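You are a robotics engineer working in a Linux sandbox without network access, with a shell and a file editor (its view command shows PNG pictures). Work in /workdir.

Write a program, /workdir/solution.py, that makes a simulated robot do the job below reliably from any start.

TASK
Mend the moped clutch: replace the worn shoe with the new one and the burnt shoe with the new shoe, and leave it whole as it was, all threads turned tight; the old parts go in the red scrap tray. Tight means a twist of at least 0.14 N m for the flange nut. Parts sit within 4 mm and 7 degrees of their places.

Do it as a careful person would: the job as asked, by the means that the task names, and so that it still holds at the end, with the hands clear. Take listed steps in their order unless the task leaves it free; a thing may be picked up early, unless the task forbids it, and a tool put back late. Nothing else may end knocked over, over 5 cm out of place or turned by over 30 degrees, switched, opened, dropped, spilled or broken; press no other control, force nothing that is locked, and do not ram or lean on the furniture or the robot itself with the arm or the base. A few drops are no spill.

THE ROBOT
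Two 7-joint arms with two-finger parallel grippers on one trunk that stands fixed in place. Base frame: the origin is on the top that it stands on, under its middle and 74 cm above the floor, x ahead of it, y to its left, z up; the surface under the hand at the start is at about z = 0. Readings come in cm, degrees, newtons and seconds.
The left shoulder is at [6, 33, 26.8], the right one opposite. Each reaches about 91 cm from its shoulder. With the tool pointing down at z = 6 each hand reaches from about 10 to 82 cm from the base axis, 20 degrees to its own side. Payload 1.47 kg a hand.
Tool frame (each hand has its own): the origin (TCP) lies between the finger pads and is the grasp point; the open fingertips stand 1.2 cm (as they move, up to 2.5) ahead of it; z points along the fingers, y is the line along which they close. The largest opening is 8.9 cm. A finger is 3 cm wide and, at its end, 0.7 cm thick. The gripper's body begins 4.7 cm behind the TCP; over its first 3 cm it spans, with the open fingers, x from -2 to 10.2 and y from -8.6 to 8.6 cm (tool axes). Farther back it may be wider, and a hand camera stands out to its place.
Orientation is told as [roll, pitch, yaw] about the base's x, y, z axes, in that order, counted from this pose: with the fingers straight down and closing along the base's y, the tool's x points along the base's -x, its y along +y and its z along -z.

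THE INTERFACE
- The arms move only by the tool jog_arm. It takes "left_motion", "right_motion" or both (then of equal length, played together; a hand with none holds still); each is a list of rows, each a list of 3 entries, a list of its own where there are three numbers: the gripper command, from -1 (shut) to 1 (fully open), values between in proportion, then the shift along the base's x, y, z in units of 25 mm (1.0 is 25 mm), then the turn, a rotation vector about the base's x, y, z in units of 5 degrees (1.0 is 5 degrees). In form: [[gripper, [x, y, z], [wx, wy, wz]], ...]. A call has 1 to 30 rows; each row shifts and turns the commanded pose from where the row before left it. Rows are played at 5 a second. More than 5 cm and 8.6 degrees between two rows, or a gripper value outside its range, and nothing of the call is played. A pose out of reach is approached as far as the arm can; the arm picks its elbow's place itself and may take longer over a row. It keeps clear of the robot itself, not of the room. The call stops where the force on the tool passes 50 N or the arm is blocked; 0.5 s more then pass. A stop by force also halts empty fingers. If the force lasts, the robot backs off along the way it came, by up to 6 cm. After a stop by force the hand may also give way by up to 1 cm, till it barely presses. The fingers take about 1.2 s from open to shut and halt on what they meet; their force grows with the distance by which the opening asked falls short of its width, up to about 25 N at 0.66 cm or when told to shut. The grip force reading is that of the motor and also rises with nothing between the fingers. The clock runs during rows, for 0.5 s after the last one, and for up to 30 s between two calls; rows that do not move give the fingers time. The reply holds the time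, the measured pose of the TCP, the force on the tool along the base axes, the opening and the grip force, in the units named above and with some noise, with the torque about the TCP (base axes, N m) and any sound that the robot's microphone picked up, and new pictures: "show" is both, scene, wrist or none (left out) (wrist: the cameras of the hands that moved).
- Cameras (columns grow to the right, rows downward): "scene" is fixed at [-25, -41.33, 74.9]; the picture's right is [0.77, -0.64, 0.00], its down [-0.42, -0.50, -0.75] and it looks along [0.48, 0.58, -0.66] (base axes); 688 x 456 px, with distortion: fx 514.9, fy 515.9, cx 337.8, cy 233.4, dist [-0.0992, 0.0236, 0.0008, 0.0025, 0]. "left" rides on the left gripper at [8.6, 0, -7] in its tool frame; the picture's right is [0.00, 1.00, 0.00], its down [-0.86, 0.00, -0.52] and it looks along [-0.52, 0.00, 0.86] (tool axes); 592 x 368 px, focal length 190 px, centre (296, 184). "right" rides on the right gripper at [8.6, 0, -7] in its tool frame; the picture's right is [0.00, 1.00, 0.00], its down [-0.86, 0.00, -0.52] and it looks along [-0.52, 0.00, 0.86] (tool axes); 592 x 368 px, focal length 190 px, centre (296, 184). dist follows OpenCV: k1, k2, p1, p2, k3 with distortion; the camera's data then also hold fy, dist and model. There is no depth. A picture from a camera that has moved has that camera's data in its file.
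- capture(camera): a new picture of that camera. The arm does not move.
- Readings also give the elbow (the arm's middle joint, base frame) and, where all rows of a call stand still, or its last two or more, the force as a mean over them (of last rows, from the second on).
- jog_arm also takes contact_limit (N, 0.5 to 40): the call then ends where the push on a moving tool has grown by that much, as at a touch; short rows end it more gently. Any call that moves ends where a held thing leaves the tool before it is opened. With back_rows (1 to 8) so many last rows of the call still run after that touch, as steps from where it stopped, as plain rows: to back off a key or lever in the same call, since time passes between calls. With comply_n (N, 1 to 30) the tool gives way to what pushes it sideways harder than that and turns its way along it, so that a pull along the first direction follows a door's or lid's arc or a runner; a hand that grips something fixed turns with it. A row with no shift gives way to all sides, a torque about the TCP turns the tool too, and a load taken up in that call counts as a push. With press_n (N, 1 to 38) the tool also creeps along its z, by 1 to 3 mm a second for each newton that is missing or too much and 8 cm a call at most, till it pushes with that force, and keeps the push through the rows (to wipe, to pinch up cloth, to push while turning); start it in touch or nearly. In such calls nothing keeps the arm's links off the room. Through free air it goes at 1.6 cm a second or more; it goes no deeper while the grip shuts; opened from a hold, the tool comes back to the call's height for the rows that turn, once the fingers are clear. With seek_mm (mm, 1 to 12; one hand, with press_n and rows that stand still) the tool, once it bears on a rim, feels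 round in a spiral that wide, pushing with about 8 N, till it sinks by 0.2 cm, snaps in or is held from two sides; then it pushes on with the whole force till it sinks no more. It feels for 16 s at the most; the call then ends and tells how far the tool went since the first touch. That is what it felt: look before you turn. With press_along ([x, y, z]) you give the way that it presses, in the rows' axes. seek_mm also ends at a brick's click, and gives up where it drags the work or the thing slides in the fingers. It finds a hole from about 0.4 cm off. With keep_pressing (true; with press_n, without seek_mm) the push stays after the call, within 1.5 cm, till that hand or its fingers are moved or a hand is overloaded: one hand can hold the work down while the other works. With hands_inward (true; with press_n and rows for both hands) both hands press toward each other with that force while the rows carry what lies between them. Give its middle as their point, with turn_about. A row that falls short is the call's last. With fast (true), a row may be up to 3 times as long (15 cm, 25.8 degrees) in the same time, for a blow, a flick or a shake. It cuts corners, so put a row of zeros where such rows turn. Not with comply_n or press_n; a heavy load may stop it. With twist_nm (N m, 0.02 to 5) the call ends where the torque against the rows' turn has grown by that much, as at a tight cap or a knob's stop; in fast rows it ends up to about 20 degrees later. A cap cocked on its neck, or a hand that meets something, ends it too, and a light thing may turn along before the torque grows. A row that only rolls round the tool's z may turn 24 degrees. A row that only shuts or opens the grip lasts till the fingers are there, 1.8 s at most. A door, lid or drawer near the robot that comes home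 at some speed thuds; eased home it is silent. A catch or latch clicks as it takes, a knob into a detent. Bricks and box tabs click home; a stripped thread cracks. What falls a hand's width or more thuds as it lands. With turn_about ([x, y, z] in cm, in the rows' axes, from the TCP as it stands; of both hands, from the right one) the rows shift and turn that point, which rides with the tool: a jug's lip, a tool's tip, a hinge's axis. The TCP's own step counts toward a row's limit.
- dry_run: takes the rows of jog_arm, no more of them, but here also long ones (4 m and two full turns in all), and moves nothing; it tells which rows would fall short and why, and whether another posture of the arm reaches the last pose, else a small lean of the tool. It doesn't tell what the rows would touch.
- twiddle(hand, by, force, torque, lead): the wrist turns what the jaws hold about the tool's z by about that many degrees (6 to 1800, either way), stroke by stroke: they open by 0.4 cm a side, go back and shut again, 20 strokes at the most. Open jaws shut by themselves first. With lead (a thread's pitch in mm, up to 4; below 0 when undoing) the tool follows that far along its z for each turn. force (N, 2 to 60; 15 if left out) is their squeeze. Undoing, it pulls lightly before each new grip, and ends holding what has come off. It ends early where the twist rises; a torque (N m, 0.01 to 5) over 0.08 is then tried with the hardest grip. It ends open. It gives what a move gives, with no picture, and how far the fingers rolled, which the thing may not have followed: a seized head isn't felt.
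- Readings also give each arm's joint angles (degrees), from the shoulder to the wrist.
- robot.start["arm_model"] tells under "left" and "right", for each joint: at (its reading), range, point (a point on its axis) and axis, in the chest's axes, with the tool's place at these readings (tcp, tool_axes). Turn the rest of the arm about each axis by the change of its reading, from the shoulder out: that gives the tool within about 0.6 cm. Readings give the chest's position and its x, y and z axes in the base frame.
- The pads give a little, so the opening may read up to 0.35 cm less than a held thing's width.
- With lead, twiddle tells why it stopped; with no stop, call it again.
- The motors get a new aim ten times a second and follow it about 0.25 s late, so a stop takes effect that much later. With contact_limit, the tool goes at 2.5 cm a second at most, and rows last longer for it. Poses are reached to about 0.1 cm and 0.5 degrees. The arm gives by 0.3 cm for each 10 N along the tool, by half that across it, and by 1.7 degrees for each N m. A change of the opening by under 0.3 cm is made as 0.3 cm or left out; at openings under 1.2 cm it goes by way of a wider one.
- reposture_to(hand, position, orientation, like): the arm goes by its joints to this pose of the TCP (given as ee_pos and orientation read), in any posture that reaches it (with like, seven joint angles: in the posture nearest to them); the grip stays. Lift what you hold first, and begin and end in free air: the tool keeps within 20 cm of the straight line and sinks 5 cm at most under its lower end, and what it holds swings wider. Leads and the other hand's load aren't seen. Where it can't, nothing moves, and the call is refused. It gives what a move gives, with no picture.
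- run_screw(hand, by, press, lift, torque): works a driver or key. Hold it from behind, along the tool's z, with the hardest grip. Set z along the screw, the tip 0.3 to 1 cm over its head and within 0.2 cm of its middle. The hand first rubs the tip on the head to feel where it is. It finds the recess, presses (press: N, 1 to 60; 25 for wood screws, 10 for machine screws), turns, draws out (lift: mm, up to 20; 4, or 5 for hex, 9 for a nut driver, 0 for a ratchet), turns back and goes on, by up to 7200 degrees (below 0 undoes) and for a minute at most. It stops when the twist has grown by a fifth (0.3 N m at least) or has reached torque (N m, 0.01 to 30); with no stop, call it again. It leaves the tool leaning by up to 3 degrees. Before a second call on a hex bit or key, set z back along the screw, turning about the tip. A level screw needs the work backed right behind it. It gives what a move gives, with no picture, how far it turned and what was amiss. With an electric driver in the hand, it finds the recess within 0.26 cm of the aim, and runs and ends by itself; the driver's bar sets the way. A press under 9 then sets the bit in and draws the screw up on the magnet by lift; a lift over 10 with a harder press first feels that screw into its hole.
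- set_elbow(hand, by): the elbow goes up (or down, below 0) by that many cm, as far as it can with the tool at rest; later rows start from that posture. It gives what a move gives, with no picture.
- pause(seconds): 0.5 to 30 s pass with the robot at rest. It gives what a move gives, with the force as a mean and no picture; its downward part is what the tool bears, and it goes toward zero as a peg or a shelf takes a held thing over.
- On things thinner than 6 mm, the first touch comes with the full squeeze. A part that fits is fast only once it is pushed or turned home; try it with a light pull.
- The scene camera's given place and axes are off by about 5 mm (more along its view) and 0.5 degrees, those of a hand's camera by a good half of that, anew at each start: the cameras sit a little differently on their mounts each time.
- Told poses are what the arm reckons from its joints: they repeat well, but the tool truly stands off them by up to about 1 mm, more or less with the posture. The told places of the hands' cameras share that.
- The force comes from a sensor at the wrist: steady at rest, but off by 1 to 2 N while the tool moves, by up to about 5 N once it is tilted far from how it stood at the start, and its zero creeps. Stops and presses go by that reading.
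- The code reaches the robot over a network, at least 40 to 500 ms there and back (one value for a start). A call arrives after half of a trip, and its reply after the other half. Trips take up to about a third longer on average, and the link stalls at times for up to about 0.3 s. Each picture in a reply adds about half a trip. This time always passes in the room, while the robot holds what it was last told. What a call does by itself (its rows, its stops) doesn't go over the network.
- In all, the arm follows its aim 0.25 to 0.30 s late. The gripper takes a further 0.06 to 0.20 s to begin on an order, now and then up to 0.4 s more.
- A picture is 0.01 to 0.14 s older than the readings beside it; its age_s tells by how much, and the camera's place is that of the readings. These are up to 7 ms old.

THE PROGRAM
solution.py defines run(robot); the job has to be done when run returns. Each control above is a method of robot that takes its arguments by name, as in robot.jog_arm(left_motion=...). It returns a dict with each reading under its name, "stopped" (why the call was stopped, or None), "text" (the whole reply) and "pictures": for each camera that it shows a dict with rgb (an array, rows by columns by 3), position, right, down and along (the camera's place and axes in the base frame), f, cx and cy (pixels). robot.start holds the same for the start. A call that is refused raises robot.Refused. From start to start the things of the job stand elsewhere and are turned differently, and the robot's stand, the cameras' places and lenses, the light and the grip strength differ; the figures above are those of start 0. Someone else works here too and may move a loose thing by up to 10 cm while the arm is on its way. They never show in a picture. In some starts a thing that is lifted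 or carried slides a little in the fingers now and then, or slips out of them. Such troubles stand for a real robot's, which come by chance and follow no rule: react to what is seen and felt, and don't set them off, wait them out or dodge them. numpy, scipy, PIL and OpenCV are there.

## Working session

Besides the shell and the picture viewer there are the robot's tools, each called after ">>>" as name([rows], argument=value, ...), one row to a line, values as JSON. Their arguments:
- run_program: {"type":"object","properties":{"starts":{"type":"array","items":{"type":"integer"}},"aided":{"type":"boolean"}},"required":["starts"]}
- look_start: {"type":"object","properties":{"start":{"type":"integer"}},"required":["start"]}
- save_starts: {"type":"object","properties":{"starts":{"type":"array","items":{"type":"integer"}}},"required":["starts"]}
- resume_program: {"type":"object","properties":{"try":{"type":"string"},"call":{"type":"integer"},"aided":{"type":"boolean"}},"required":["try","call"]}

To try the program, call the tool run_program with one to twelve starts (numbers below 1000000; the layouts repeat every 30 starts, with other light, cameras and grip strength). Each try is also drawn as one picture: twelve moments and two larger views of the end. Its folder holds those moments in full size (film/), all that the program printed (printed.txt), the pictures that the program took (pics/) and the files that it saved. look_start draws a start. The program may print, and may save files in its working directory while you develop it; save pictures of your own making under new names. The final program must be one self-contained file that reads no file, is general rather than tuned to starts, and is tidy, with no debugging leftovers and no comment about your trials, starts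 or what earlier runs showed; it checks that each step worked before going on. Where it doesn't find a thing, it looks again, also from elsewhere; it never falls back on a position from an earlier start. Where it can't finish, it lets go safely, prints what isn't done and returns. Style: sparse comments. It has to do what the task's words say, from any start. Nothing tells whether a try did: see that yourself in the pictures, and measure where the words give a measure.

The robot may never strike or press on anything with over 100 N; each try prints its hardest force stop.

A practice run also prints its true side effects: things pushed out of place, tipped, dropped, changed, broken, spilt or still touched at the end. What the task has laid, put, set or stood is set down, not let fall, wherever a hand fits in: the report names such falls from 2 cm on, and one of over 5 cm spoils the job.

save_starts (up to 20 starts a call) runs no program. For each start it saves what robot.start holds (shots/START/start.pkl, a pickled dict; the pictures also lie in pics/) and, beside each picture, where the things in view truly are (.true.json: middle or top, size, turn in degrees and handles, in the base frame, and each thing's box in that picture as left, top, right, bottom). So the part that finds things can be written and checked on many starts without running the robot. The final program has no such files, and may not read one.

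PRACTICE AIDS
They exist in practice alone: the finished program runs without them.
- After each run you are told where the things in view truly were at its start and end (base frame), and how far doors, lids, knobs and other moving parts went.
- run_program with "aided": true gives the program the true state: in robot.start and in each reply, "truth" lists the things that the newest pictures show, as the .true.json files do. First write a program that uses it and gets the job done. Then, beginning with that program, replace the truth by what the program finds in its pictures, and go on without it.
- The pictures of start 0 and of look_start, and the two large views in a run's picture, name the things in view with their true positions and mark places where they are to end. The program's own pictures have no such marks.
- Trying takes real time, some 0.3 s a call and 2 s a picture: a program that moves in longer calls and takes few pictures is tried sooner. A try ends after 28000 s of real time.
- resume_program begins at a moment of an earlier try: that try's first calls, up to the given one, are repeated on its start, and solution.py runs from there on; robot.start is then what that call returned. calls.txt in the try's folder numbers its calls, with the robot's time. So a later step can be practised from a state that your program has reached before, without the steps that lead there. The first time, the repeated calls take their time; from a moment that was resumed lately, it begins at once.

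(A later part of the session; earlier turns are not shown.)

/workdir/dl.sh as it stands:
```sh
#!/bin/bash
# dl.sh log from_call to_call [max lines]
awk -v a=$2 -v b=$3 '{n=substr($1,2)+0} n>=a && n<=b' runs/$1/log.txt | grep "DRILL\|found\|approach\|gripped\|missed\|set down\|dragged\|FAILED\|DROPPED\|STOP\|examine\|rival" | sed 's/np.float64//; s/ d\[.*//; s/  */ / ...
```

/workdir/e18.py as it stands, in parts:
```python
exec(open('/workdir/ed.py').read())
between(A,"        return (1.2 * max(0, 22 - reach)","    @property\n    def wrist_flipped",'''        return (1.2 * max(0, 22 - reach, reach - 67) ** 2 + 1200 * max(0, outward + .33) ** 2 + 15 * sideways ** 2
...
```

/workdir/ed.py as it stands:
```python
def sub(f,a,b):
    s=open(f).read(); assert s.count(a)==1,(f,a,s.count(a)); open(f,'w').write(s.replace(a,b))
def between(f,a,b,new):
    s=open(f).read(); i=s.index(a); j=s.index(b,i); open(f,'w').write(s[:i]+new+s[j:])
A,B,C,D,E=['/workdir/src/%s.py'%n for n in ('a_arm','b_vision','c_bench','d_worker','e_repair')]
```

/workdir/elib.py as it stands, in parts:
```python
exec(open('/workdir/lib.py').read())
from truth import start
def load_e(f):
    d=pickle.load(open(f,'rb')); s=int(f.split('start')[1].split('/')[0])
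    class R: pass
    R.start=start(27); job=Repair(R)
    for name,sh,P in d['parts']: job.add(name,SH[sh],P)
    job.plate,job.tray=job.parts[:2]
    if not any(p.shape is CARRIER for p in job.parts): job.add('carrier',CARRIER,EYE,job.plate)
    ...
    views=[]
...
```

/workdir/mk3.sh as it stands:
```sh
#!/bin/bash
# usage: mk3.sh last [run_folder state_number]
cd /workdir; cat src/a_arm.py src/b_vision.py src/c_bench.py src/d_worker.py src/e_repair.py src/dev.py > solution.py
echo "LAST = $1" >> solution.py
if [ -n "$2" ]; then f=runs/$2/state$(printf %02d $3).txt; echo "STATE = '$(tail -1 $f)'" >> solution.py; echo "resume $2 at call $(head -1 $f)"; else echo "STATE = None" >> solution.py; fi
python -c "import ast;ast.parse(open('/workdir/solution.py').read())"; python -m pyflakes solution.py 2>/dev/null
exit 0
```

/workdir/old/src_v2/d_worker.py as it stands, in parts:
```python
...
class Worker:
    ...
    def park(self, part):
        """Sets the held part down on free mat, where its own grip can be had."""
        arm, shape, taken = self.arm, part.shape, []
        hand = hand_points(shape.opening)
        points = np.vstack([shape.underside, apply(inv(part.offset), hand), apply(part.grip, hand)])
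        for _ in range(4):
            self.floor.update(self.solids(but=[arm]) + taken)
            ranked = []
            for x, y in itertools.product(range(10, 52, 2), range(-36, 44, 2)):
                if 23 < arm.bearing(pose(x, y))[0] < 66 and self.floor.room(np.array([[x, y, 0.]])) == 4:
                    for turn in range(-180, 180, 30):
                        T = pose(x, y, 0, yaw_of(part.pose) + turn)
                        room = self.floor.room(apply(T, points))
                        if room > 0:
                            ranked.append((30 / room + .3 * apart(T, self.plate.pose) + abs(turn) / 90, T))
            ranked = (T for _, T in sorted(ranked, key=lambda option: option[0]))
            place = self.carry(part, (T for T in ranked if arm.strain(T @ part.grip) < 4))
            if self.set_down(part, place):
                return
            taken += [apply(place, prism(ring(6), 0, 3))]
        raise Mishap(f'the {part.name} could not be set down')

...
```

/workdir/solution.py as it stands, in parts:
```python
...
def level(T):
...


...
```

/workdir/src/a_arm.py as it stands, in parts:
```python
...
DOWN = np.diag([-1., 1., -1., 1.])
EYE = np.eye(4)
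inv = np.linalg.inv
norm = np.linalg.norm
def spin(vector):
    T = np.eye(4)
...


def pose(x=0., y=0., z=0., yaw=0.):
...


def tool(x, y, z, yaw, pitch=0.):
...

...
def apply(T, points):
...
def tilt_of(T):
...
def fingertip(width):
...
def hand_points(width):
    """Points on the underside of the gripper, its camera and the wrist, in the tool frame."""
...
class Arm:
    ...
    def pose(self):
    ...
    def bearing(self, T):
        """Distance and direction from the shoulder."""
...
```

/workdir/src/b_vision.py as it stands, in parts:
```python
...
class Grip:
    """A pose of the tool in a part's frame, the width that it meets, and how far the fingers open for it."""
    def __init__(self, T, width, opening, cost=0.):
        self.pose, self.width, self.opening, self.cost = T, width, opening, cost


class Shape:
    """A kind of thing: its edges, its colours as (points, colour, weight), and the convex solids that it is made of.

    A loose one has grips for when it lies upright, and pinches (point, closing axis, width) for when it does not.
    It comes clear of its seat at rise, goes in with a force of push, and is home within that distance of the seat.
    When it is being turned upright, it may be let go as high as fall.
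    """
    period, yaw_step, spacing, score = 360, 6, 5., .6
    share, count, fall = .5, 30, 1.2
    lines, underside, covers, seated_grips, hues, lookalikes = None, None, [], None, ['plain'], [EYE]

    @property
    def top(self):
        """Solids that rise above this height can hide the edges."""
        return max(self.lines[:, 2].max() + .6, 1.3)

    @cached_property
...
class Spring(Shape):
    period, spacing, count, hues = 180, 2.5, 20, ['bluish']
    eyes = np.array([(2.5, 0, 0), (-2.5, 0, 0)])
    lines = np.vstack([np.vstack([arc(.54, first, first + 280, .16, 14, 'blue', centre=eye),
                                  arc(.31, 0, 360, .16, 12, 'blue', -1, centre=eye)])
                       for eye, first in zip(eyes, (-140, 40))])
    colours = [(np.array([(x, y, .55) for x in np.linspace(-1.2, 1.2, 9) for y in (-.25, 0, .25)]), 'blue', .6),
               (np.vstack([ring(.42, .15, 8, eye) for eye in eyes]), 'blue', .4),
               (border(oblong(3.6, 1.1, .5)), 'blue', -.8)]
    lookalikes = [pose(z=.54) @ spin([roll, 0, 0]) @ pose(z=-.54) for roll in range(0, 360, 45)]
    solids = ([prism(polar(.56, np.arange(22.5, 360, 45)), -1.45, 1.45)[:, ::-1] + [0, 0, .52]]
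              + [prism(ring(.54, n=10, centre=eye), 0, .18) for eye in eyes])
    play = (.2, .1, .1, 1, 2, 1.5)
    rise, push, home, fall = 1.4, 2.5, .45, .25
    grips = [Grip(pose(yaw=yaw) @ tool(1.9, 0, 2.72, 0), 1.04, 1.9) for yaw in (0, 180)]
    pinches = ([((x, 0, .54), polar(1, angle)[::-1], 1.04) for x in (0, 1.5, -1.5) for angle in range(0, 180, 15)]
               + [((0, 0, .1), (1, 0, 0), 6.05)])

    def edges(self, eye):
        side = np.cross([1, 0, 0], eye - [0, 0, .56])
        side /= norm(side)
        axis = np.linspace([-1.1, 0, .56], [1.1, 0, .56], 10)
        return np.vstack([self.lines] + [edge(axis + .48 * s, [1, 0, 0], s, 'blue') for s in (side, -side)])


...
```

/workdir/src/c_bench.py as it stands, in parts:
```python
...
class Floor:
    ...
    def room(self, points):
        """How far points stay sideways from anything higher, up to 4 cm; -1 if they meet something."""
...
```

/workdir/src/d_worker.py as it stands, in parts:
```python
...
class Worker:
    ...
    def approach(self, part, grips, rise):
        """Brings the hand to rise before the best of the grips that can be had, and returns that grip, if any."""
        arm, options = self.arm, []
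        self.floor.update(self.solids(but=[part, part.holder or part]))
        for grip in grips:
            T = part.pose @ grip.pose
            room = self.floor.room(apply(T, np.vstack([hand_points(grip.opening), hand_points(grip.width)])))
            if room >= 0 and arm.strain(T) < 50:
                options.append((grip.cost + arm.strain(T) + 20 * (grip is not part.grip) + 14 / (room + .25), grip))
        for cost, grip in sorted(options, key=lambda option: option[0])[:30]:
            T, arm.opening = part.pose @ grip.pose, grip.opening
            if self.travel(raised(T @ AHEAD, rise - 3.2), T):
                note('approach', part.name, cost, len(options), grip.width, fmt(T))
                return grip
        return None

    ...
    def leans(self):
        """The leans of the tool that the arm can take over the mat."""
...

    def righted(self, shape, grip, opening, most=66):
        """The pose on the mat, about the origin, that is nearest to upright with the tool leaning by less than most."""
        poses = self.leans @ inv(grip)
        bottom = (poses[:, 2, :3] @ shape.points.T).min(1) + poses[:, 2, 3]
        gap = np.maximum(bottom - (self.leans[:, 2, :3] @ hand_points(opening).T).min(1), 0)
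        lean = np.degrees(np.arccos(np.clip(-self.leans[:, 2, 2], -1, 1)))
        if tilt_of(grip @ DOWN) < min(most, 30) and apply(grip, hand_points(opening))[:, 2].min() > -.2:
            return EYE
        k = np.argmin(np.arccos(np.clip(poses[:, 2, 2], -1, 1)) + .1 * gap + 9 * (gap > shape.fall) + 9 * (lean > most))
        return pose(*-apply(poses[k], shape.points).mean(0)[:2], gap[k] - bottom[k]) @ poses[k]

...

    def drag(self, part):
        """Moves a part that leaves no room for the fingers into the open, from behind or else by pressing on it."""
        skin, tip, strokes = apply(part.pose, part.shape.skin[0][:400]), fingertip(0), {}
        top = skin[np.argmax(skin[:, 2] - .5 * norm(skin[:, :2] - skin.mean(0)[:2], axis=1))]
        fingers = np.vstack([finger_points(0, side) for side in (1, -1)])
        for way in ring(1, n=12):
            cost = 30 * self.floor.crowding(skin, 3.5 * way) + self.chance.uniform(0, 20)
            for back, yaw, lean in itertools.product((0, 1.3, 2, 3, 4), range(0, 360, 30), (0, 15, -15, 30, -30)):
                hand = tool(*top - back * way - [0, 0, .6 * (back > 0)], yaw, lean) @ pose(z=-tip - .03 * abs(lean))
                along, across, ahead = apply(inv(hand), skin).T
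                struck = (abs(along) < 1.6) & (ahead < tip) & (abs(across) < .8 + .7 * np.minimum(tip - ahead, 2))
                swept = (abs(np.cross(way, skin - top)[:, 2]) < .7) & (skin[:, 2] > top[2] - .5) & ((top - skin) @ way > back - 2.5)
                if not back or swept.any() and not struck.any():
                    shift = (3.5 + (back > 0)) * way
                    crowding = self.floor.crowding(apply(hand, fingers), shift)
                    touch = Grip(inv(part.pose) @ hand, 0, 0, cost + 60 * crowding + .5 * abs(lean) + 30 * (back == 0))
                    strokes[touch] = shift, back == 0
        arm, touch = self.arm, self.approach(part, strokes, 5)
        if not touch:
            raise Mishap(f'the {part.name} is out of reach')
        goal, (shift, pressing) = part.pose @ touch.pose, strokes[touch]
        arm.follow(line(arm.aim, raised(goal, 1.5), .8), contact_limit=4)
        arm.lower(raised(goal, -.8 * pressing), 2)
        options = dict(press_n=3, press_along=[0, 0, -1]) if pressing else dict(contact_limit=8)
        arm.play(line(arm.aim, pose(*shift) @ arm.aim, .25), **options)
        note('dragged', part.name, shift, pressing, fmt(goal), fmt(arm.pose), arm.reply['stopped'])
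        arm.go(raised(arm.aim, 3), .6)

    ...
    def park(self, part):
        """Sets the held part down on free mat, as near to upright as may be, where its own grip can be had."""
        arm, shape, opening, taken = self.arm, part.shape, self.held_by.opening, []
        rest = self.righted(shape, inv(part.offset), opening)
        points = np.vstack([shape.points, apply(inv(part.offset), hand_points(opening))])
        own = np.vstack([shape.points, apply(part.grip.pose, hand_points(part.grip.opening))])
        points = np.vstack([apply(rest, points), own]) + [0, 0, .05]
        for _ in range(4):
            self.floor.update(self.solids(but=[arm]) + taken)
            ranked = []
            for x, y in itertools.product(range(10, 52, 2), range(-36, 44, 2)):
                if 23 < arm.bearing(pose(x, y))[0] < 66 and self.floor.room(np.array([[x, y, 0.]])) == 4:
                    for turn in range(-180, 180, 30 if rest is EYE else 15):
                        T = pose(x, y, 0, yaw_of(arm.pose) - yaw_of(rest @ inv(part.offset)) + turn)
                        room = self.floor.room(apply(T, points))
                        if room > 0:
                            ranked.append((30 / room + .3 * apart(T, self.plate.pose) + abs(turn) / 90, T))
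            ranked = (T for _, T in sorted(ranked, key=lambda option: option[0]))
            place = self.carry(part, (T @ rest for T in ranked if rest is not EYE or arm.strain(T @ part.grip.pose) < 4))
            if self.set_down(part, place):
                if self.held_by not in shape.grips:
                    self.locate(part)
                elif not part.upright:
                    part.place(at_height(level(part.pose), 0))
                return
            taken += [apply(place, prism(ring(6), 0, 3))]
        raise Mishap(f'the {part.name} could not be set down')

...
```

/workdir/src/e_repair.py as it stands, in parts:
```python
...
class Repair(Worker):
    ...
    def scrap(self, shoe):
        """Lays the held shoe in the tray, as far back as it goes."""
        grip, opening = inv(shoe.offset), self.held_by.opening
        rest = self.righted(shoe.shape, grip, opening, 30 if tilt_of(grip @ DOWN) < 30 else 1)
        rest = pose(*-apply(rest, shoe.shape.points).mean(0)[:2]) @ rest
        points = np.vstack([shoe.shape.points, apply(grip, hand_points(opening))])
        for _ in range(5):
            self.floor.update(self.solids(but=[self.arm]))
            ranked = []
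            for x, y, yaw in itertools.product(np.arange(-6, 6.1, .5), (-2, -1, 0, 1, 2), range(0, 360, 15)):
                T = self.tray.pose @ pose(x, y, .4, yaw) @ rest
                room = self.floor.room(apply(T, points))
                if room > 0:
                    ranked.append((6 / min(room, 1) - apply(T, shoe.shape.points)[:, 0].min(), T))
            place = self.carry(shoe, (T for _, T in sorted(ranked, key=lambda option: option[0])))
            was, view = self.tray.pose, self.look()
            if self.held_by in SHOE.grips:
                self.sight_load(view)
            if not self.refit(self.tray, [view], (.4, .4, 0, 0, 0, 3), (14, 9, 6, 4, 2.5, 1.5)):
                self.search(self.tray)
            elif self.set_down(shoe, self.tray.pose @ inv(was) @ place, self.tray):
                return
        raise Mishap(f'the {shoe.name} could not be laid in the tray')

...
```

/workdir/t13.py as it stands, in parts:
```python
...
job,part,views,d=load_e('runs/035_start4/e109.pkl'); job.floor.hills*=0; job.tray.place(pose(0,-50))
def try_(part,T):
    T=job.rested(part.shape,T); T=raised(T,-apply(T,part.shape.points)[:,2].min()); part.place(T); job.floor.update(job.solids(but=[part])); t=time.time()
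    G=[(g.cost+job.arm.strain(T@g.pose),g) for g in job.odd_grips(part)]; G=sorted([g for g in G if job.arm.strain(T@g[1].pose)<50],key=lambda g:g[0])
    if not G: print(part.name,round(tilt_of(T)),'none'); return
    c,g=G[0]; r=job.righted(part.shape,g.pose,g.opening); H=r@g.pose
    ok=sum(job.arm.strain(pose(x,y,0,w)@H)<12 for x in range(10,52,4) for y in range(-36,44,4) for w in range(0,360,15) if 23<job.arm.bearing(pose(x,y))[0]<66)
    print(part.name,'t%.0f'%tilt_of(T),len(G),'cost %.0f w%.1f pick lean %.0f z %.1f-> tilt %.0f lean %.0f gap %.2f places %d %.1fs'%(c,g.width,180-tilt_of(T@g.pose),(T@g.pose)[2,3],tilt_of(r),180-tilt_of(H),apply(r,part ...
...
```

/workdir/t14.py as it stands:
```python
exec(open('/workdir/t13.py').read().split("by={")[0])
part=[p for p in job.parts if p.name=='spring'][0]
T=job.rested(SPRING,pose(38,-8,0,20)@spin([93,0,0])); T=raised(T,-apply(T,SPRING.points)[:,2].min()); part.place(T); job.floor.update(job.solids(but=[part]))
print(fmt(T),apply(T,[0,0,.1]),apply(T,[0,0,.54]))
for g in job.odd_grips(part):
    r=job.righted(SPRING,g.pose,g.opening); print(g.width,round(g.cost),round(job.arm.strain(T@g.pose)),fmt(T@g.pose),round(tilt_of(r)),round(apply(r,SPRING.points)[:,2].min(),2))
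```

```bash
cd /workdir; cp -r src old/src_v5; cat > p1.py <<'EOF'
exec(open('/workdir/ed.py').read())
sub(B,'''        self.pose, self.width, self.opening, self.cost = T, width, opening, cost
''','''        self.pose, self.width, self.opening, self.cost = T, width, opening, cost

    @cached_property
    def hand(self):
        """The hand's points in the tool frame, with the fingers open and shut."""
        return np.vstack([hand_points(self.opening), hand_points(self.width)])
''')
sub(B,'''    When it is being turned upright, it may be let go as high as fall.
''','''    When it is being turned upright, it may be let go as high as fall, from fingers that slope by up to slope.
''')
sub(B,"share, count, fall = .5, 30, 1.2","share, count, fall, slope = .5, 30, 1.2, 1.")
sub(B,"rise, push, home, fall = 1.4, 2.5, .45, .25","rise, push, home, fall, slope = 1.4, 2.5, .45, .1, .3")
sub(D,"room = self.floor.room(apply(T, np.vstack([hand_points(grip.opening), hand_points(grip.width)])))","room = self.floor.room(apply(T, grip.hand))")
between(D,"    def righted(","    def drag(",'''    def righted(self, shape, grip, hand, most=66):
        """The pose on the mat, about the origin, that is nearest to upright with the tool leaning by less than most."""
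        if tilt_of(grip @ DOWN) < min(most, 30) and apply(grip, hand)[:, 2].min() > -.2:
            return EYE
        poses = self.leans @ inv(grip)
        bottom = (poses[:, 2, :3] @ shape.points.T).min(1) + poses[:, 2, 3]
        gap = np.maximum(bottom - (self.leans[:, 2, :3] @ hand.T).min(1), 0)
        lean = np.degrees(np.arccos(np.clip(-self.leans[:, 2, 2], -1, 1)))
        unfit = np.sum([gap > shape.fall, lean > most, abs(self.leans[:, 2, 1]) > shape.slope], 0)
        k = np.argmin(np.arccos(np.clip(poses[:, 2, 2], -1, 1)) + .1 * gap + 9 * unfit)
        return pose(*-apply(poses[k], shape.points).mean(0)[:2], gap[k] - bottom[k]) @ poses[k]

    def odd_grips(self, part):
        """Grips for a part that lies anyhow, those that let it be turned upright being the cheaper."""
        (skin, normals), T = part.shape.skin, part.pose
        middle, skin = skin.mean(0), skin[normals[:, 2] > -.9]
        on_pad = [*itertools.product((1.1, .7, .4), (0, .7, -.7)), (.3, 1.22), (.3, -1.22)]
        for (point, axis, width), side, lean, (depth, off) in itertools.product(
                part.shape.pinches, (1, -1), (0, 15, -15, 28, -28, 45, -45), on_pad):
            x, y, z = side * T[:3, :3] @ axis
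            if abs(z) < .65:
                opening = max(width + 1.3, 2.2)
                hand = tool(*apply(T, point), np.degrees(np.arctan2(-x, y))) @ spin([np.degrees(np.arcsin(-z)), 0, 0])
                hand = hand @ spin([0, lean, 0]) @ pose(x=off, z=depth - fingertip(width))
                along, across, ahead = apply(inv(hand) @ T, skin).T
                struck = (abs(along) < 1.6) & (ahead < fingertip(width)) & (abs(abs(across) - opening / 2 - 1) < 1.2)
                if not struck.any() and ahead.min() > -4 and self.floor.room(apply(hand, hand_points(width))) >= 0:
                    grip = Grip(inv(T) @ hand, width, opening)
                    tilt = tilt_of(self.righted(part.shape, grip.pose, grip.hand))
                    grip.cost = (.2 * abs(lean) + 35 * abs(z) - 12 * depth + 4 * abs(off) + 2 * norm(middle - point)
                                 + .3 * tilt + 12 * (tilt > 39))
                    yield grip

''')
sub(D,'''        arm, shape, opening, taken = self.arm, part.shape, self.held_by.opening, []
        rest = self.righted(shape, inv(part.offset), opening)
        points = np.vstack([shape.points, apply(inv(part.offset), hand_points(opening))])
        own = np.vstack([shape.points, apply(part.grip.pose, hand_points(part.grip.opening))])
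''','''        arm, shape, taken = self.arm, part.shape, []
        rest = self.righted(shape, inv(part.offset), self.held_by.hand)
        points = np.vstack([shape.points, apply(inv(part.offset), self.held_by.hand)])
        own = np.vstack([shape.points, apply(part.grip.pose, hand_points(part.grip.opening))])
''')
sub(D,'''                if 23 < arm.bearing(pose(x, y))[0] < 66 and self.floor.room(np.array([[x, y, 0.]])) == 4:
''','''                in_reach = 23 < arm.bearing(pose(x, y))[0] < 66 and arm.bearing(pose(x, -y))[0] > 22
                if in_reach and self.floor.room(np.array([[x, y, 0.]])) == 4:
''')
sub(E,'''        grip, opening = inv(shoe.offset), self.held_by.opening
        rest = self.righted(shoe.shape, grip, opening, 30 if tilt_of(grip @ DOWN) < 30 else 1)
''','''        grip, hand = inv(shoe.offset), self.held_by.hand
        rest = self.righted(shoe.shape, grip, hand, 30 if tilt_of(grip @ DOWN) < 30 else 1)
''')
sub(E,"points = np.vstack([shoe.shape.points, apply(grip, hand_points(opening))])","points = np.vstack([shoe.shape.points, apply(grip, hand)])")
EOF
python p1.py; sed -i 's/g.pose,g.opening/g.pose,g.hand/' t13.py t14.py; cat lib.py | head -20; python t13.py
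```

```text
import pickle,glob,sys,time,json
for f in ['a_arm','b_vision','c_bench','d_worker','e_repair']: exec(open(f'/workdir/src/{f}.py').read())
def note(*a): pass
def fmt(T):
    lean = difference(level(T) @ (DOWN if T[2, 2] < 0 else np.eye(4)), T)[1]
    return '(%.2f %.2f %.2f y%.1f t%.1f,%.1f)' % (*T[:3, 3], yaw_of(T), lean[0], lean[1])
SH={type(s).__name__:s for s in (CARRIER,PLATE,TRAY,SHOE,OLD_SHOE,SPRING,NUT,BELL)}
spring t93 114 cost 10 w6.0 pick lean 0 z 2.3-> tilt 28 lean 65 gap 0.00 places 934 1.2s
spring t135 110 cost 35 w6.0 pick lean 0 z 2.6-> tilt 70 lean 65 gap -0.00 places 937 1.0s
spring t180 123 cost 42 w1.0 pick lean 0 z 2.6-> tilt 115 lean 65 gap -0.00 places 945 1.0s
spring t90 117 cost 23 w6.0 pick lean 0 z 2.3-> tilt 25 lean 65 gap 0.00 places 934 1.0s
nut t102 93 cost 1 w2.0 pick lean 15 z 2.7-> tilt 22 lean 65 gap 0.56 places 940 0.5s
nut t180 419 cost 38 w2.0 pick lean 0 z 2.5-> tilt 115 lean 65 gap 0.42 places 940 1.0s
new shoe t90 411 cost 1 w1.8 pick lean 0 z 6.0-> tilt 38 lean 52 gap 0.00 places 1502 0.7s
new shoe t160 135 cost 36 w2.4 pick lean 15 z 2.8-> tilt 80 lean 65 gap 1.11 places 930 0.5s
new shoe t90 754 cost 1 w1.8 pick lean 0 z 2.9-> tilt 38 lean 52 gap 0.80 places 1494 1.0s
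bell t180 1404 cost 40 w0.5 pick lean 45 z 4.9-> tilt 70 lean 65 gap 0.00 places 910 1.7s
spring t90 110 cost 10 w6.0 pick lean 0 z 2.3-> tilt 25 lean 65 gap 0.00 places 934 1.0s
spring t135 106 cost 35 w6.0 pick lean 0 z 2.6-> tilt 70 lean 65 gap 0.00 places 937 1.0s
spring t180 124 cost 42 w1.0 pick lean 0 z 2.6-> tilt 115 lean 65 gap 0.00 places 944 1.0s
spring t90 110 cost 10 w6.0 pick lean 0 z 2.3-> tilt 25 lean 65 gap -0.00 places 934 1.0s
nut t102 114 cost 3 w2.0 pick lean 15 z 2.7-> tilt 22 lean 65 gap 0.56 places 940 0.5s
nut t180 419 cost 38 w2.0 pick lean 0 z 2.5-> tilt 115 lean 65 gap 0.39 places 937 1.0s
new shoe t90 295 cost 0 w1.8 pick lean 0 z 6.0-> tilt 38 lean 52 gap 0.00 places 1501 0.7s
new shoe t160 175 cost 37 w2.4 pick lean 15 z 2.8-> tilt 80 lean 65 gap 1.11 places 930 0.5s
new shoe t90 812 cost 1 w1.8 pick lean 0 z 2.9-> tilt 38 lean 52 gap 0.80 places 1494 1.0s
bell t180 1382 cost 40 w0.5 pick lean 45 z 4.9-> tilt 70 lean 65 gap 0.00 places 917 1.7s
```

```bash
cd /workdir; cat > p2.py <<'EOF'
exec(open('/workdir/ed.py').read())
sub(B,'''    When it is being turned upright, it may be let go as high as fall, from fingers that slope by up to slope.
''','''    When it is being turned upright, it may be let go as high as fall; slope limits how far its own x axis and the
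    fingers' closing line may then be off level.
''')
sub(D,'''        unfit = np.sum([gap > shape.fall, lean > most, abs(self.leans[:, 2, 1]) > shape.slope], 0)
''','''        slope = np.maximum(abs(poses[:, 2, 0]), abs(self.leans[:, 2, 1]))
        unfit = np.sum([gap > shape.fall, lean > most, slope > shape.slope], 0)
''')
EOF
python p2.py; python t13.py | grep spring; ./mk3.sh 99; cat xdrill.py >> solution.py; echo "DRILL, REAL, TUMBLE, UPTO = ['spring'], 1300, 1., 4" >> solution.py
```

```text
spring t93 114 cost 10 w6.0 pick lean 0 z 2.3-> tilt 28 lean 65 gap 0.00 places 934 1.3s
spring t135 110 cost 35 w6.0 pick lean 0 z 2.6-> tilt 70 lean 65 gap -0.00 places 937 1.1s
spring t180 123 cost 45 w6.0 pick lean 0 z 2.6-> tilt 115 lean 65 gap 0.07 places 937 1.1s
spring t90 117 cost 23 w6.0 pick lean 0 z 2.3-> tilt 25 lean 65 gap 0.00 places 934 1.1s
spring t90 110 cost 10 w6.0 pick lean 0 z 2.3-> tilt 25 lean 65 gap 0.00 places 934 1.0s
spring t135 106 cost 35 w6.0 pick lean 0 z 2.6-> tilt 70 lean 65 gap 0.00 places 937 1.0s
spring t180 124 cost 45 w6.0 pick lean 0 z 2.6-> tilt 115 lean 65 gap 0.07 places 934 1.0s
spring t90 110 cost 10 w6.0 pick lean 0 z 2.3-> tilt 25 lean 65 gap -0.00 places 934 1.0s
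```

>>> run_program(starts=[2,4,6,8,9,11], aided=true)

```text
start 2: the program ran to its end; ended at 996 s after 485 calls; force stops 0; side effects: none; picture: runs/038_start2/film.png
truly, at the start (base frame, cm): new shoe middle [30.5, 12.8, 1.4], turned -3.0 degrees; new shoe middle [32.7, -0.1, 1.4], turned 47.0 degrees; blue shoe spring middle [19.7, 5.7, 5.9], turned 175.0 degrees; clutch bell middle [19.5, 3.0, 6.1], turned -90.0 degrees; flange nut middle [19.5, 3.0, 9.3], turned -90.0 degrees; worn shoe middle [21.4, 2.8, 4.9], turned -90.0 degrees; burnt shoe middle [17.6, 3.2, 4.9], turned 90.0 degrees; red scrap tray top [20.5, -16.5, 0.4], turned -90.0 degrees; clutch leaflet middle [51.1, 3.1, 13.3], turned -93.0 degrees; red plug cap middle [31.4, 43.8, 3.4], turned -90.0 degrees; red scrap tray middle [20.5, -16.5, 1.3], turned -90.0 degrees; long head nut middle [26.0, 40.6, 2.1], turned -90.0 degrees; long head nut middle [26.0, 45.0, 2.1], turned -90.0 degrees; new spark plug middle [31.4, 51.6, 4.7], turned -90.0 degrees; long head nut middle [26.0, 49.4, 2.1], turned -90.0 degrees; wooden peg board middle [23.8, 47.2, 1.2], turned -90.0 degrees
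truly, at the end (base frame, cm): new shoe middle [30.5, 12.8, 1.4], turned -3.0 degrees; new shoe middle [32.7, -0.1, 1.4], turned 47.0 degrees; blue shoe spring middle [42.3, 40.7, 0.5], turned 19.0 degrees; blue shoe spring middle [19.3, 0.3, 5.9], turned 175.0 degrees; clutch bell middle [36.0, 30.0, 2.5], turned -90.0 degrees; flange nut middle [28.1, 24.0, 0.7], turned -89.0 degrees; worn shoe middle [21.4, 2.9, 4.9], turned -90.0 degrees; burnt shoe middle [17.5, 3.2, 4.9], turned 90.0 degrees; red scrap tray top [20.5, -16.5, 0.4], turned -90.0 degrees; red scrap tray middle [20.5, -16.5, 1.3], turned -90.0 degrees; clutch leaflet middle [51.1, 3.1, 13.3], turned -93.0 degrees; hollow dowel middle [15.6, 40.6, 1.6], turned -90.0 degrees; long head nut middle [26.0, 40.6, 2.1], turned -90.0 degrees

start 4: the program ran to its end; ended at 832 s after 404 calls; force stops 0; side effects: none; picture: runs/038_start4/film.png
truly, at the start (base frame, cm): new shoe middle [34.9, 8.2, 1.4], turned -37.0 degrees; new shoe middle [16.3, 25.6, 1.4], turned -87.0 degrees; blue shoe spring middle [24.7, 10.7, 5.9], turned 175.0 degrees; blue shoe spring middle [24.3, 5.3, 5.9], turned 175.0 degrees; clutch bell middle [24.5, 8.0, 6.1], turned -90.0 degrees; flange nut middle [24.5, 8.0, 9.3], turned -90.0 degrees; worn shoe middle [26.4, 7.8, 4.9], turned -90.0 degrees; burnt shoe middle [22.5, 8.2, 4.9], turned 90.0 degrees; red scrap tray top [25.5, -11.5, 0.4], turned -90.0 degrees; clutch leaflet middle [55.4, -1.2, 13.3], turned -89.0 degrees; red scrap tray middle [25.5, -11.5, 1.3], turned -90.0 degrees; red plug cap middle [36.4, 48.8, 3.4], turned -90.0 degrees; long head nut middle [31.0, 45.6, 2.1], turned -90.0 degrees; thick washer middle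 [25.8, 45.6, 2.1], turned -90.0 degrees; long head nut middle [31.0, 50.0, 2.1], turned -90.0 degrees; hollow dowel middle [20.6, 45.6, 1.6], turned -90.0 degrees
truly, at the end (base frame, cm): new shoe middle [34.9, 8.2, 1.4], turned -37.0 degrees; new shoe middle [16.3, 25.6, 1.4], turned -87.0 degrees; blue shoe spring middle [32.6, 15.4, 0.5], turned -88.0 degrees; blue shoe spring middle [24.2, 5.4, 5.9], turned 175.0 degrees; clutch bell middle [38.1, 28.0, 2.5], turned -90.0 degrees; flange nut middle [28.0, 22.0, 0.7], turned -90.0 degrees; worn shoe middle [26.4, 7.9, 4.9], turned -90.0 degrees; burnt shoe middle [22.5, 8.2, 4.9], turned 90.0 degrees; red scrap tray top [25.5, -11.5, 0.4], turned -90.0 degrees; red scrap tray middle [25.5, -11.5, 1.3], turned -90.0 degrees; clutch leaflet middle [56.5, -1.3, 13.3], turned -91.0 degrees; thick washer middle [25.8, 45.6, 2.1], turned -90.0 degrees; hollow dowel middle [20.6, 45.6, 1.6], turned -90.0 degrees; long head nut middle [31.0, 45.6, 2.1], turned -90.0 degrees

start 6: the program ran to its end; ended at 1208 s after 665 calls; force stops 0; side effects: none; picture: runs/038_start6/film.png
truly, at the start (base frame, cm): new shoe middle [20.1, 23.4, 1.4], turned -142.0 degrees; new shoe middle [39.6, 22.6, 1.4], turned -158.0 degrees; blue shoe spring middle [29.7, 10.7, 5.9], turned 175.0 degrees; blue shoe spring middle [29.3, 5.3, 5.9], turned 175.0 degrees; clutch bell middle [29.5, 8.0, 6.1], turned -90.0 degrees; flange nut middle [29.5, 8.0, 9.3], turned -90.0 degrees; worn shoe middle [31.4, 7.8, 4.9], turned -90.0 degrees; burnt shoe middle [27.5, 8.2, 4.9], turned 90.0 degrees; red scrap tray top [30.5, -11.5, 0.4], turned -90.0 degrees; clutch leaflet middle [58.1, 1.8, 13.3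], turned -90.0 degrees; red scrap tray middle [30.5, -11.5, 1.3], turned -90.0 degrees; long head nut middle [36.0, 45.6, 2.1], turned -90.0 degrees; thick washer middle [30.8, 45.6, 2.1], turned -90.0 degrees; red plug cap middle [41.4, 48.8, 3.4], turned -90.0 degrees; hollow dowel middle [25.6, 45.6, 1.6], turned -90.0 degrees; long head nut middle [36.0, 50.0, 2.1], turned -90.0 degrees
truly, at the end (base frame, cm): new shoe middle [20.1, 23.4, 1.4], turned -142.0 degrees; new shoe middle [39.6, 22.6, 1.4], turned -158.0 degrees; blue shoe spring middle [21.8, 0.1, 0.5], turned 172.0 degrees; blue shoe spring middle [29.3, 5.3, 5.9], turned 175.0 degrees; clutch bell middle [30.0, 34.0, 2.5], turned -90.0 degrees; flange nut middle [14.0, 10.0, 0.7], turned -89.0 degrees; worn shoe middle [31.4, 7.8, 4.9], turned -90.0 degrees; burnt shoe middle [27.5, 8.2, 4.9], turned 90.0 degrees; red scrap tray top [30.5, -11.5, 0.4], turned -90.0 degrees; red scrap tray middle [30.5, -11.5, 1.3], turned -90.0 degrees; clutch leaflet middle [58.8, 1.8, 13.3], turned -91.0 degrees

start 8: the program ran to its end; ended at 1470 s after 713 calls; force stops 0; side effects: none; picture: runs/038_start8/film.png
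truly, at the start (base frame, cm): new shoe middle [13.1, 16.8, 1.4], turned -123.0 degrees; new shoe middle [29.5, 15.7, 1.4], turned -57.0 degrees; blue shoe spring middle [29.7, -4.3, 5.9], turned 175.0 degrees; clutch bell middle [29.5, -7.0, 6.1], turned -90.0 degrees; flange nut middle [29.5, -7.0, 9.3], turned -90.0 degrees; worn shoe middle [31.4, -7.2, 4.9], turned -90.0 degrees; burnt shoe middle [27.6, -6.8, 4.9], turned 90.0 degrees; red scrap tray top [30.5, -26.5, 0.4], turned -90.0 degrees; red plug cap middle [41.4, 33.8, 3.4], turned -90.0 degrees; long head nut middle [36.0, 30.6, 2.1], turned -90.0 degrees; clutch leaflet middle [60.9, -8.3, 13.3], turned -88.0 degrees; thick washer middle [30.8, 30.6, 2.1], turned -90.0 degrees; red scrap tray middle [30.5, -26.5, 1.3], turned -90.0 degrees; long head nut middle [36.0, 35.0, 2.1], turned -90.0 degrees; thick washer middle [30.8, 35.0, 2.1], turned -90.0 degrees; hollow dowel middle [25.6, 30.6, 1.6], turned -90.0 degrees
truly, at the end (base frame, cm): new shoe middle [13.1, 16.8, 1.4], turned -123.0 degrees; new shoe middle [29.5, 15.7, 1.4], turned -57.0 degrees; blue shoe spring middle [41.7, -7.9, 0.5], turned -102.0 degrees; blue shoe spring middle [29.3, -9.7, 5.9], turned 175.0 degrees; clutch bell middle [42.0, 14.0, 2.5], turned -90.0 degrees; flange nut middle [16.0, -3.9, 0.7], turned -119.0 degrees; worn shoe middle [31.4, -7.2, 4.9], turned -90.0 degrees; burnt shoe middle [27.6, -6.8, 4.9], turned 90.0 degrees; red scrap tray top [30.5, -26.5, 0.4], turned -90.0 degrees; red scrap tray middle [30.5, -26.5, 1.3], turned -90.0 degrees; clutch leaflet middle [60.9, -8.3, 13.3], turned -88.0 degrees; hollow dowel middle [25.6, 30.6, 1.6], turned -90.0 degrees

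start 9: the program ran to its end; ended at 1642 s after 802 calls; force stops 0; side effects: none; picture: runs/038_start9/film.png
truly, at the start (base frame, cm): new shoe middle [38.4, 9.4, 1.4], turned 171.0 degrees; new shoe middle [9.8, 17.0, 1.4], turned -138.0 degrees; blue shoe spring middle [24.7, 10.7, 5.9], turned 175.0 degrees; blue shoe spring middle [24.3, 5.3, 5.9], turned 175.0 degrees; clutch bell middle [24.5, 8.0, 6.1], turned -90.0 degrees; flange nut middle [24.5, 8.0, 9.3], turned -90.0 degrees; worn shoe middle [26.4, 7.8, 4.9], turned -90.0 degrees; burnt shoe middle [22.5, 8.2, 4.9], turned 90.0 degrees; red scrap tray top [25.5, -11.5, 0.4], turned -90.0 degrees; clutch leaflet middle [56.1, -0.6, 13.3], turned -94.0 degrees; long head nut middle [31.0, 45.6, 2.1], turned -90.0 degrees; red plug cap middle [36.4, 48.8, 3.4], turned -90.0 degrees; thick washer middle [25.8, 45.6, 2.1], turned -90.0 degrees; long head nut middle [31.0, 50.0, 2.1], turned -90.0 degrees; hollow dowel middle [20.6, 45.6, 1.6], turned -90.0 degrees; thick washer middle [25.8, 50.0, 2.1], turned -90.0 degrees
truly, at the end (base frame, cm): new shoe middle [38.4, 9.4, 1.4], turned 171.0 degrees; new shoe middle [9.8, 17.0, 1.4], turned -138.0 degrees; blue shoe spring middle [40.1, 0.2, 0.5], turned 140.0 degrees; blue shoe spring middle [24.3, 5.3, 5.9], turned 175.0 degrees; clutch bell middle [39.9, 25.9, 2.5], turned -90.0 degrees; flange nut middle [28.0, 21.9, 0.7], turned -91.0 degrees; worn shoe middle [26.4, 7.8, 4.9], turned -90.0 degrees; burnt shoe middle [22.6, 8.2, 4.9], turned 90.0 degrees; red scrap tray top [25.4, -11.3, 0.4], turned -90.0 degrees; red scrap tray middle [25.4, -11.3, 1.3], turned -90.0 degrees; clutch leaflet middle [56.1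, -0.6, 13.3], turned -94.0 degrees; thick washer middle [25.8, 45.6, 2.1], turned -90.0 degrees; hollow dowel middle [20.6, 45.6, 1.6], turned -90.0 degrees; long head nut middle [31.0, 45.6, 2.1], turned -90.0 degrees

start 11: the program ran to its end; ended at 1210 s after 654 calls; force stops 0; side effects: none; picture: runs/038_start11/film.png
truly, at the start (base frame, cm): new shoe middle [12.2, 8.5, 1.4], turned 8.0 degrees; new shoe middle [34.4, 17.1, 1.4], turned 73.0 degrees; blue shoe spring middle [29.7, -4.3, 5.9], turned 175.0 degrees; blue shoe spring middle [29.3, -9.7, 5.9], turned 175.0 degrees; clutch bell middle [29.5, -7.0, 6.1], turned -90.0 degrees; flange nut middle [29.5, -7.0, 9.3], turned -90.0 degrees; worn shoe middle [31.4, -7.2, 4.9], turned -90.0 degrees; burnt shoe middle [27.6, -6.8, 4.9], turned 90.0 degrees; red scrap tray top [30.5, -26.5, 0.4], turned -90.0 degrees; clutch leaflet middle [55.8, 3.7, 13.3], turned -87.0 degrees; red scrap tray middle [30.5, -26.5, 1.3], turned -90.0 degrees; long head nut middle [36.0, 30.6, 2.1], turned -90.0 degrees; thick washer middle [30.8, 30.6, 2.1], turned -90.0 degrees; red plug cap middle [41.4, 33.8, 3.4], turned -90.0 degrees; hollow dowel middle [25.6, 30.6, 1.6], turned -90.0 degrees; long head nut middle [36.0, 35.0, 2.1], turned -90.0 degrees
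truly, at the end (base frame, cm): new shoe middle [12.2, 8.5, 1.4], turned 8.0 degrees; new shoe middle [34.4, 17.1, 1.4], turned 73.0 degrees; blue shoe spring middle [26.0, 6.1, 0.5], turned -152.0 degrees; blue shoe spring middle [29.2, -9.6, 5.9], turned 175.0 degrees; clutch bell middle [14.1, -10.0, 2.5], turned -90.0 degrees; flange nut middle [35.9, 6.1, 0.7], turned -91.0 degrees; worn shoe middle [31.4, -7.1, 4.9], turned -90.0 degrees; burnt shoe middle [27.5, -6.7, 4.9], turned 89.0 degrees; red scrap tray top [30.5, -26.5, 0.4], turned -90.0 degrees; hollow dowel middle [25.6, 30.6, 1.6], turned -90.0 degrees; thick washer middle [30.8, 30.6, 2.1], turned -90.0 degrees; long head nut middle [36.0, 30.6, 2.1], turned -90.0 degrees; clutch leaflet middle [55.8, 3.7, 13.3], turned -87.0 degrees; hollow dowel middle [25.6, 35.0, 1.6], turned -90.0 degrees; thick washer middle [30.8, 35.0, 2.1], turned -90.0 degrees; long head nut middle [36.0, 35.0, 2.1], turned -90.0 degrees
```

```bash
cd /workdir; grep "RESULT\|FAILED\|GIVEN\|MISHAP" runs/038_start*/log.txt | cut -c1-170
```

```text
runs/038_start11/log.txt:[240 541] RESULT spring (135, 0.9) ok ([26.1, 6.1, 0.5], -6.0, 0) 250
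runs/038_start11/log.txt:[363 735] RESULT spring (90, 0.5) ok ([26.1, 6.1, 0.5], 3.0, 0) 175
runs/038_start11/log.txt:[490 945] RESULT spring (90, 0.5) ok ([26.1, 6.0, 0.5], 23.0, 0) 184
runs/038_start11/log.txt:[654 1210] RESULT spring (180, 1.0) ok ([26.0, 6.1, 0.5], -152.0, 0) 199
runs/038_start2/log.txt:[391 817] MISHAP Mishap('the spring does not come to lie upright')
runs/038_start2/log.txt:[480 986] MISHAP Mishap('there is no place for the spring')
runs/038_start2/log.txt:[480 986] FAILED Mishap('there is no place for the spring') [('persist', 1663), ('put_aside', 1506), ('park', 1370), ('carry', 1349)]
runs/038_start2/log.txt:[480 986] RESULT spring Mishap('there is no place for the spring')
runs/038_start4/log.txt:[117 357] RESULT spring (0, 0.0) ok ([12.1, 10.0, 0.5], 42.0, 0) 49
runs/038_start4/log.txt:[394 818] MISHAP FellShort('the left arm could not change its posture (it found no way there; nothing moved)')
runs/038_start4/log.txt:[397 821] MISHAP FellShort('the left arm could not change its posture (it found no way there; nothing moved)')
runs/038_start4/log.txt:[397 821] FAILED FellShort('the left arm could not change its posture (it found no way there; nothing moved)') [('persist', 1663), ('put_aside', 1
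runs/038_start4/log.txt:[397 821] RESULT spring FellShort('the left arm could not change its posture (it found no way there; nothing moved)')
runs/038_start6/log.txt:[527 968] RESULT spring (135, 0.9) ok ([40.0, 8.2, 0.5], 67.0, 0) 431
runs/038_start6/log.txt:[578 1058] RESULT spring (0, 0.0) ok ([18.1, 3.9, 0.5], 62.0, 0) 71
runs/038_start6/log.txt:[617 1130] RESULT spring (0, 0.0) ok ([16.0, 2.1, 0.5], -5.0, 0) 48
runs/038_start6/log.txt:[665 1208] RESULT spring (0, 0.0) ok ([21.8, 0.1, 0.5], 172.0, 0) 59
runs/038_start8/log.txt:[112 360] RESULT spring (0, 0.0) ok ([42.1, -5.9, 0.5], -82.0, 0) 49
runs/038_start8/log.txt:[431 950] MISHAP Mishap('the spring does not come to lie upright')
runs/038_start8/log.txt:[704 1450] MISHAP Mishap('the spring does not come to lie upright')
runs/038_start8/log.txt:[704 1450] FAILED Mishap('the spring does not come to lie upright') [('persist', 1663), ('put_aside', 1507)]
runs/038_start8/log.txt:[704 1450] RESULT spring Mishap('the spring does not come to lie upright')
runs/038_start9/log.txt:[498 1060] MISHAP Mishap('the spring does not come to lie upright')
runs/038_start9/log.txt:[797 1626] MISHAP Mishap('the spring does not come to lie upright')
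runs/038_start9/log.txt:[797 1626] FAILED Mishap('the spring does not come to lie upright') [('persist', 1663), ('put_aside', 1507)]
runs/038_start9/log.txt:[797 1626] RESULT spring Mishap('the spring does not come to lie upright')
```

```bash
cd /workdir; for s in 2 8; do ./dl.sh 038_start$s 100 440 60 | grep -v "gripped" | awk '/found/{l=$0; next} {if(l) print l; l=""; print}' | cut -c1-125 | head -24; echo; done; ./dl.sh 038_start11 100 370 60 | grep -v "gripped" | awk '/found/{l=$0; next} {if(l) print l; l=""; print}' | cut -c1-125 | head -20
```

```text
[130 360] found spring 1.09 [33.58 -3.16 0.52] yaw 11 tilt 135 TRUE ([33.6, -3.4, 0.5], -169.0, 135)
[133 375] approach spring 87.0 20 1.04 (34.27 -3.03 2.60 y11.5 t0.0,0.0)
[141 393] set down spring 0.02 (37.92 -23.82 1.25 y-17.8 t-46.3,-5.3) (38.14 -24.19 3.03 y-3.5 t-0.7,-14.7)
[173 437] found spring 1.07 [ 38.04 -24.01 0.52] yaw -7 tilt 135 TRUE ([38.0, -24.2, 0.5], 172.0, 135)
[175 450] approach spring 61.1 88 6.05 (37.92 -24.93 2.61 y82.5 t0.0,0.0)
[183 471] set down spring 0.05 (33.80 -8.21 0.53 y-53.5 t-42.4,56.1) (32.99 -8.77 2.42 y-142.7 t39.2,-51.6)
[221 520] found spring 1.0 [34.28 -7.68 0.52] yaw 87 tilt 90 TRUE ([34.3, -7.8, 0.5], -52.0, 93)
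[223 532] approach spring 67.34 61 1.04 (32.93 -5.94 2.62 y128.3 t0.0,0.0)
[231 549] set down spring 0.03 (37.77 -22.25 0.77 y-29.8 t-56.2,52.9) (36.53 -20.71 3.19 y128.2 t12.0,-7.2)
[261 590] found spring 1.0 [ 38.2 -21.97 0.52] yaw 126 tilt 90 TRUE ([38.2, -22.1, 0.5], -52.0, 93)
[263 604] approach spring 54.92 68 6.05 (38.82 -21.48 2.31 y38.4 t0.0,0.0)
[271 621] set down spring 0.05 (35.81 -24.17 0.48 y-51.2 t-34.1,43.0) (35.92 -24.15 2.57 y38.6 t21.9,-27.4)
[301 663] found spring 1.09 [ 36.72 -23.36 0.52] yaw 128 tilt 135 TRUE ([36.8, -23.5, 0.5], -51.0, 135)
[303 677] approach spring 68.52 86 6.05 (37.04 -23.11 2.51 y38.2 t0.0,0.0)
[311 695] set down spring 0.01 (35.79 -24.17 0.73 y128.6 t49.9,-62.3) (35.53 -24.35 2.53 y38.5 t21.7,-27.3)
[346 744] found spring 0.99 [ 35.94 -23.86 0.52] yaw 124 tilt 90 TRUE ([36.0, -24.0, 0.5], -53.0, 93)
[348 756] approach spring 54.92 73 1.04 (35.96 -23.85 2.62 y127.3 t-0.0,0.0)
[356 772] set down spring -0.05 (37.80 -24.29 1.12 y-88.4 t-44.2,64.1) (37.39 -23.90 3.16 y142.1 t0.9,-20.0)
[391 817] found spring 1.01 [ 38.17 -24.09 0.52] yaw 134 tilt 90 TRUE ([38.2, -24.2, 0.5], -44.0, 93)
[394 829] approach spring 53.9 67 1.04 (38.18 -24.08 2.62 y135.8 t-0.0,0.0)
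[402 844] set down spring -0.05 (37.77 -24.29 0.89 y-82.6 t-40.8,66.1) (37.51 -24.00 3.02 y136.0 t2.3,-16.4)
[433 885] found spring 1.09 [ 38.48 -23.63 0.52] yaw 135 tilt 135 TRUE ([38.6, -23.8, 0.5], -45.0, 135)
[435 899] approach spring 66.54 79 6.05 (38.76 -23.34 2.51 y45.0 t0.0,0.0)

[107 354] set down spring -0.02 (42.11 -6.04 -0.01 y-81.7 t-0.2,-0.1) (41.89 -4.15 2.66 y98.2 t-0.4,-0.4)
[114 362] approach spring 3.3 2 1.04 (41.84 -4.16 2.72 y98.2 t0.0,0.0)
[120 376] ===== DRILL tumble spring
[150 424] found spring 1.15 [26.83 5.09 0.52] yaw 31 tilt 135 TRUE ([26.8, 5.2, 0.5], -149.0, 135)
[152 434] approach spring 72.92 102 1.04 (27.42 5.47 2.60 y-148.5 t-0.0,-0.0)
[158 447] STOP stopped in row 11 (left hand): the held thing left the tool; the comma [40.32, -5.15, 6.1] 0.0
[158 447] DROPPED spring (40.17 -5.67 4.32 y59.0 t33.3,38.1) 0.0
[187 486] found spring 1.1 [39.84 -2.99 0.52] yaw -150 tilt 135 TRUE ([39.9, -2.9, 0.5], -150.0, 93)
[189 498] approach spring 72.82 63 1.04 (39.22 -3.32 2.60 y-150.4 t0.0,0.0)
[198 517] set down spring 0.17 (42.23 -7.96 1.40 y-119.7 t4.2,46.8) (41.79 -8.11 3.17 y-105.7 t-14.2,4.1)
[228 560] found spring 1.09 [41.93 -8. 0.52] yaw -105 tilt 135 TRUE ([41.9, -7.9, 0.5], -106.0, 93)
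[230 574] approach spring 69.67 86 1.04 (42.31 -6.55 2.60 y74.7 t0.0,0.0)
[238 591] set down spring 0.15 (42.25 -8.13 1.36 y-86.4 t20.9,56.1) (42.63 -7.18 3.39 y74.5 t17.8,8.4)
[268 638] found spring 1.15 [41.5 -7.76 0.52] yaw -107 tilt 135 TRUE ([41.5, -7.7, 0.5], -108.0, 135)
[270 652] approach spring 70.7 88 1.04 (41.93 -6.32 2.60 y72.5 t-0.0,-0.0)
[278 670] set down spring 0.04 (42.25 -10.09 1.24 y-88.7 t23.0,54.7) (42.66 -9.16 3.26 y72.6 t18.1,7.5)
[308 717] found spring 1.15 [41.75 -9.89 0.52] yaw -106 tilt 135 TRUE ([41.7, -9.8, 0.5], -106.0, 135)
[310 731] approach spring 69.67 88 1.04 (42.14 -8.44 2.60 y74.3 t0.0,0.0)
[320 749] set down spring -0.0 (42.26 -8.10 1.19 y-86.8 t21.2,55.7) (42.58 -7.11 3.27 y74.7 t17.8,8.3)
[350 795] found spring 1.15 [41.82 -7.91 0.52] yaw -104 tilt 135 TRUE ([41.8, -7.9, 0.5], -104.0, 135)
[352 809] approach spring 70.7 89 1.04 (42.17 -6.45 2.60 y76.0 t-0.0,-0.0)
[360 826] set down spring -0.01 (42.24 -8.09 1.19 y-85.6 t19.8,56.1) (42.56 -7.13 3.20 y75.7 t17.6,8.7)
[390 872] found spring 1.15 [41.85 -8.07 0.52] yaw -104 tilt 135 TRUE ([41.8, -8.0, 0.5], -104.0, 135)
[392 886] approach spring 70.68 86 1.04 (42.19 -6.60 2.60 y76.4 t-0.0,-0.0)

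[113 324] found spring 1.09 [37.31 0.82 0.52] yaw 58 tilt 135 TRUE ([37.3, 0.7, 0.5], -121.0, 135)
[115 333] approach spring 82.93 37 1.04 (37.40 0.92 2.71 y-121.6 t12.8,-7.9)
[123 351] set down spring 0.06 (25.91 6.24 1.25 y47.2 t-54.9,-23.5) (26.40 6.60 3.14 y-151.8 t-11.4,-6.2)
[153 385] found spring 1.11 [25.89 5.81 0.52] yaw 25 tilt 135 TRUE ([25.9, 5.7, 0.5], -155.0, 135)
[155 397] approach spring 66.07 102 6.05 (26.27 4.97 2.61 y114.7 t0.0,0.0)
[163 417] set down spring 0.01 (23.91 15.72 0.50 y-21.0 t-65.9,24.5) (23.56 14.74 2.36 y-110.4 t60.9,-22.8)
[200 467] found spring 1.07 [24.17 16.32 0.52] yaw 168 tilt 90 TRUE ([24.1, 16.3, 0.5], -21.0, 93)
[202 477] approach spring 41.88 86 6.05 (24.45 17.06 2.31 y-111.0 t0.0,0.0)
[210 493] set down spring 0.08 (25.92 9.89 0.32 y-35.7 t-20.1,14.5) (25.33 9.02 2.23 y-125.7 t52.9,-38.0)
[225 510] found spring 1.24 [25.83 9.79 0.52] yaw -36 tilt 0 TRUE ([25.8, 9.7, 0.5], -36.0, 0)
[227 521] approach spring 3.29 2 1.04 (24.29 10.90 2.72 y144.2 t0.0,0.0)
[235 535] set down spring 0.01 (26.02 6.03 0.00 y-5.8 t0.3,0.1) (24.09 6.23 2.65 y174.2 t0.1,-0.2)
[242 543] approach spring 3.31 2 1.04 (24.13 6.22 2.72 y174.2 t0.0,0.0)
[248 557] ===== DRILL tumble spring
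[278 592] found spring 1.02 [38.66 -1.01 0.52] yaw -156 tilt 90 TRUE ([38.7, -1.0, 0.5], 27.0, 93)
[280 606] approach spring 62.55 26 1.04 (39.99 -0.32 2.62 y26.5 t-0.0,-0.0)
[288 622] set down spring -0.02 (26.15 7.72 0.71 y6.1 t-73.2,-24.9) (27.31 8.35 2.96 y26.9 t13.7,1.4)
[326 668] found spring 1.04 [25.92 8.28 0.52] yaw -143 tilt 90 TRUE ([25.9, 8.2, 0.5], 26.0, 93)
[328 677] approach spring 51.49 90 6.05 (25.57 9.00 2.31 y-64.3 t0.0,0.0)
[334 690] STOP stopped in row 17 (left hand): the held thing left the tool; the comma [25.28, 8.87, 5.69] 4.29
```

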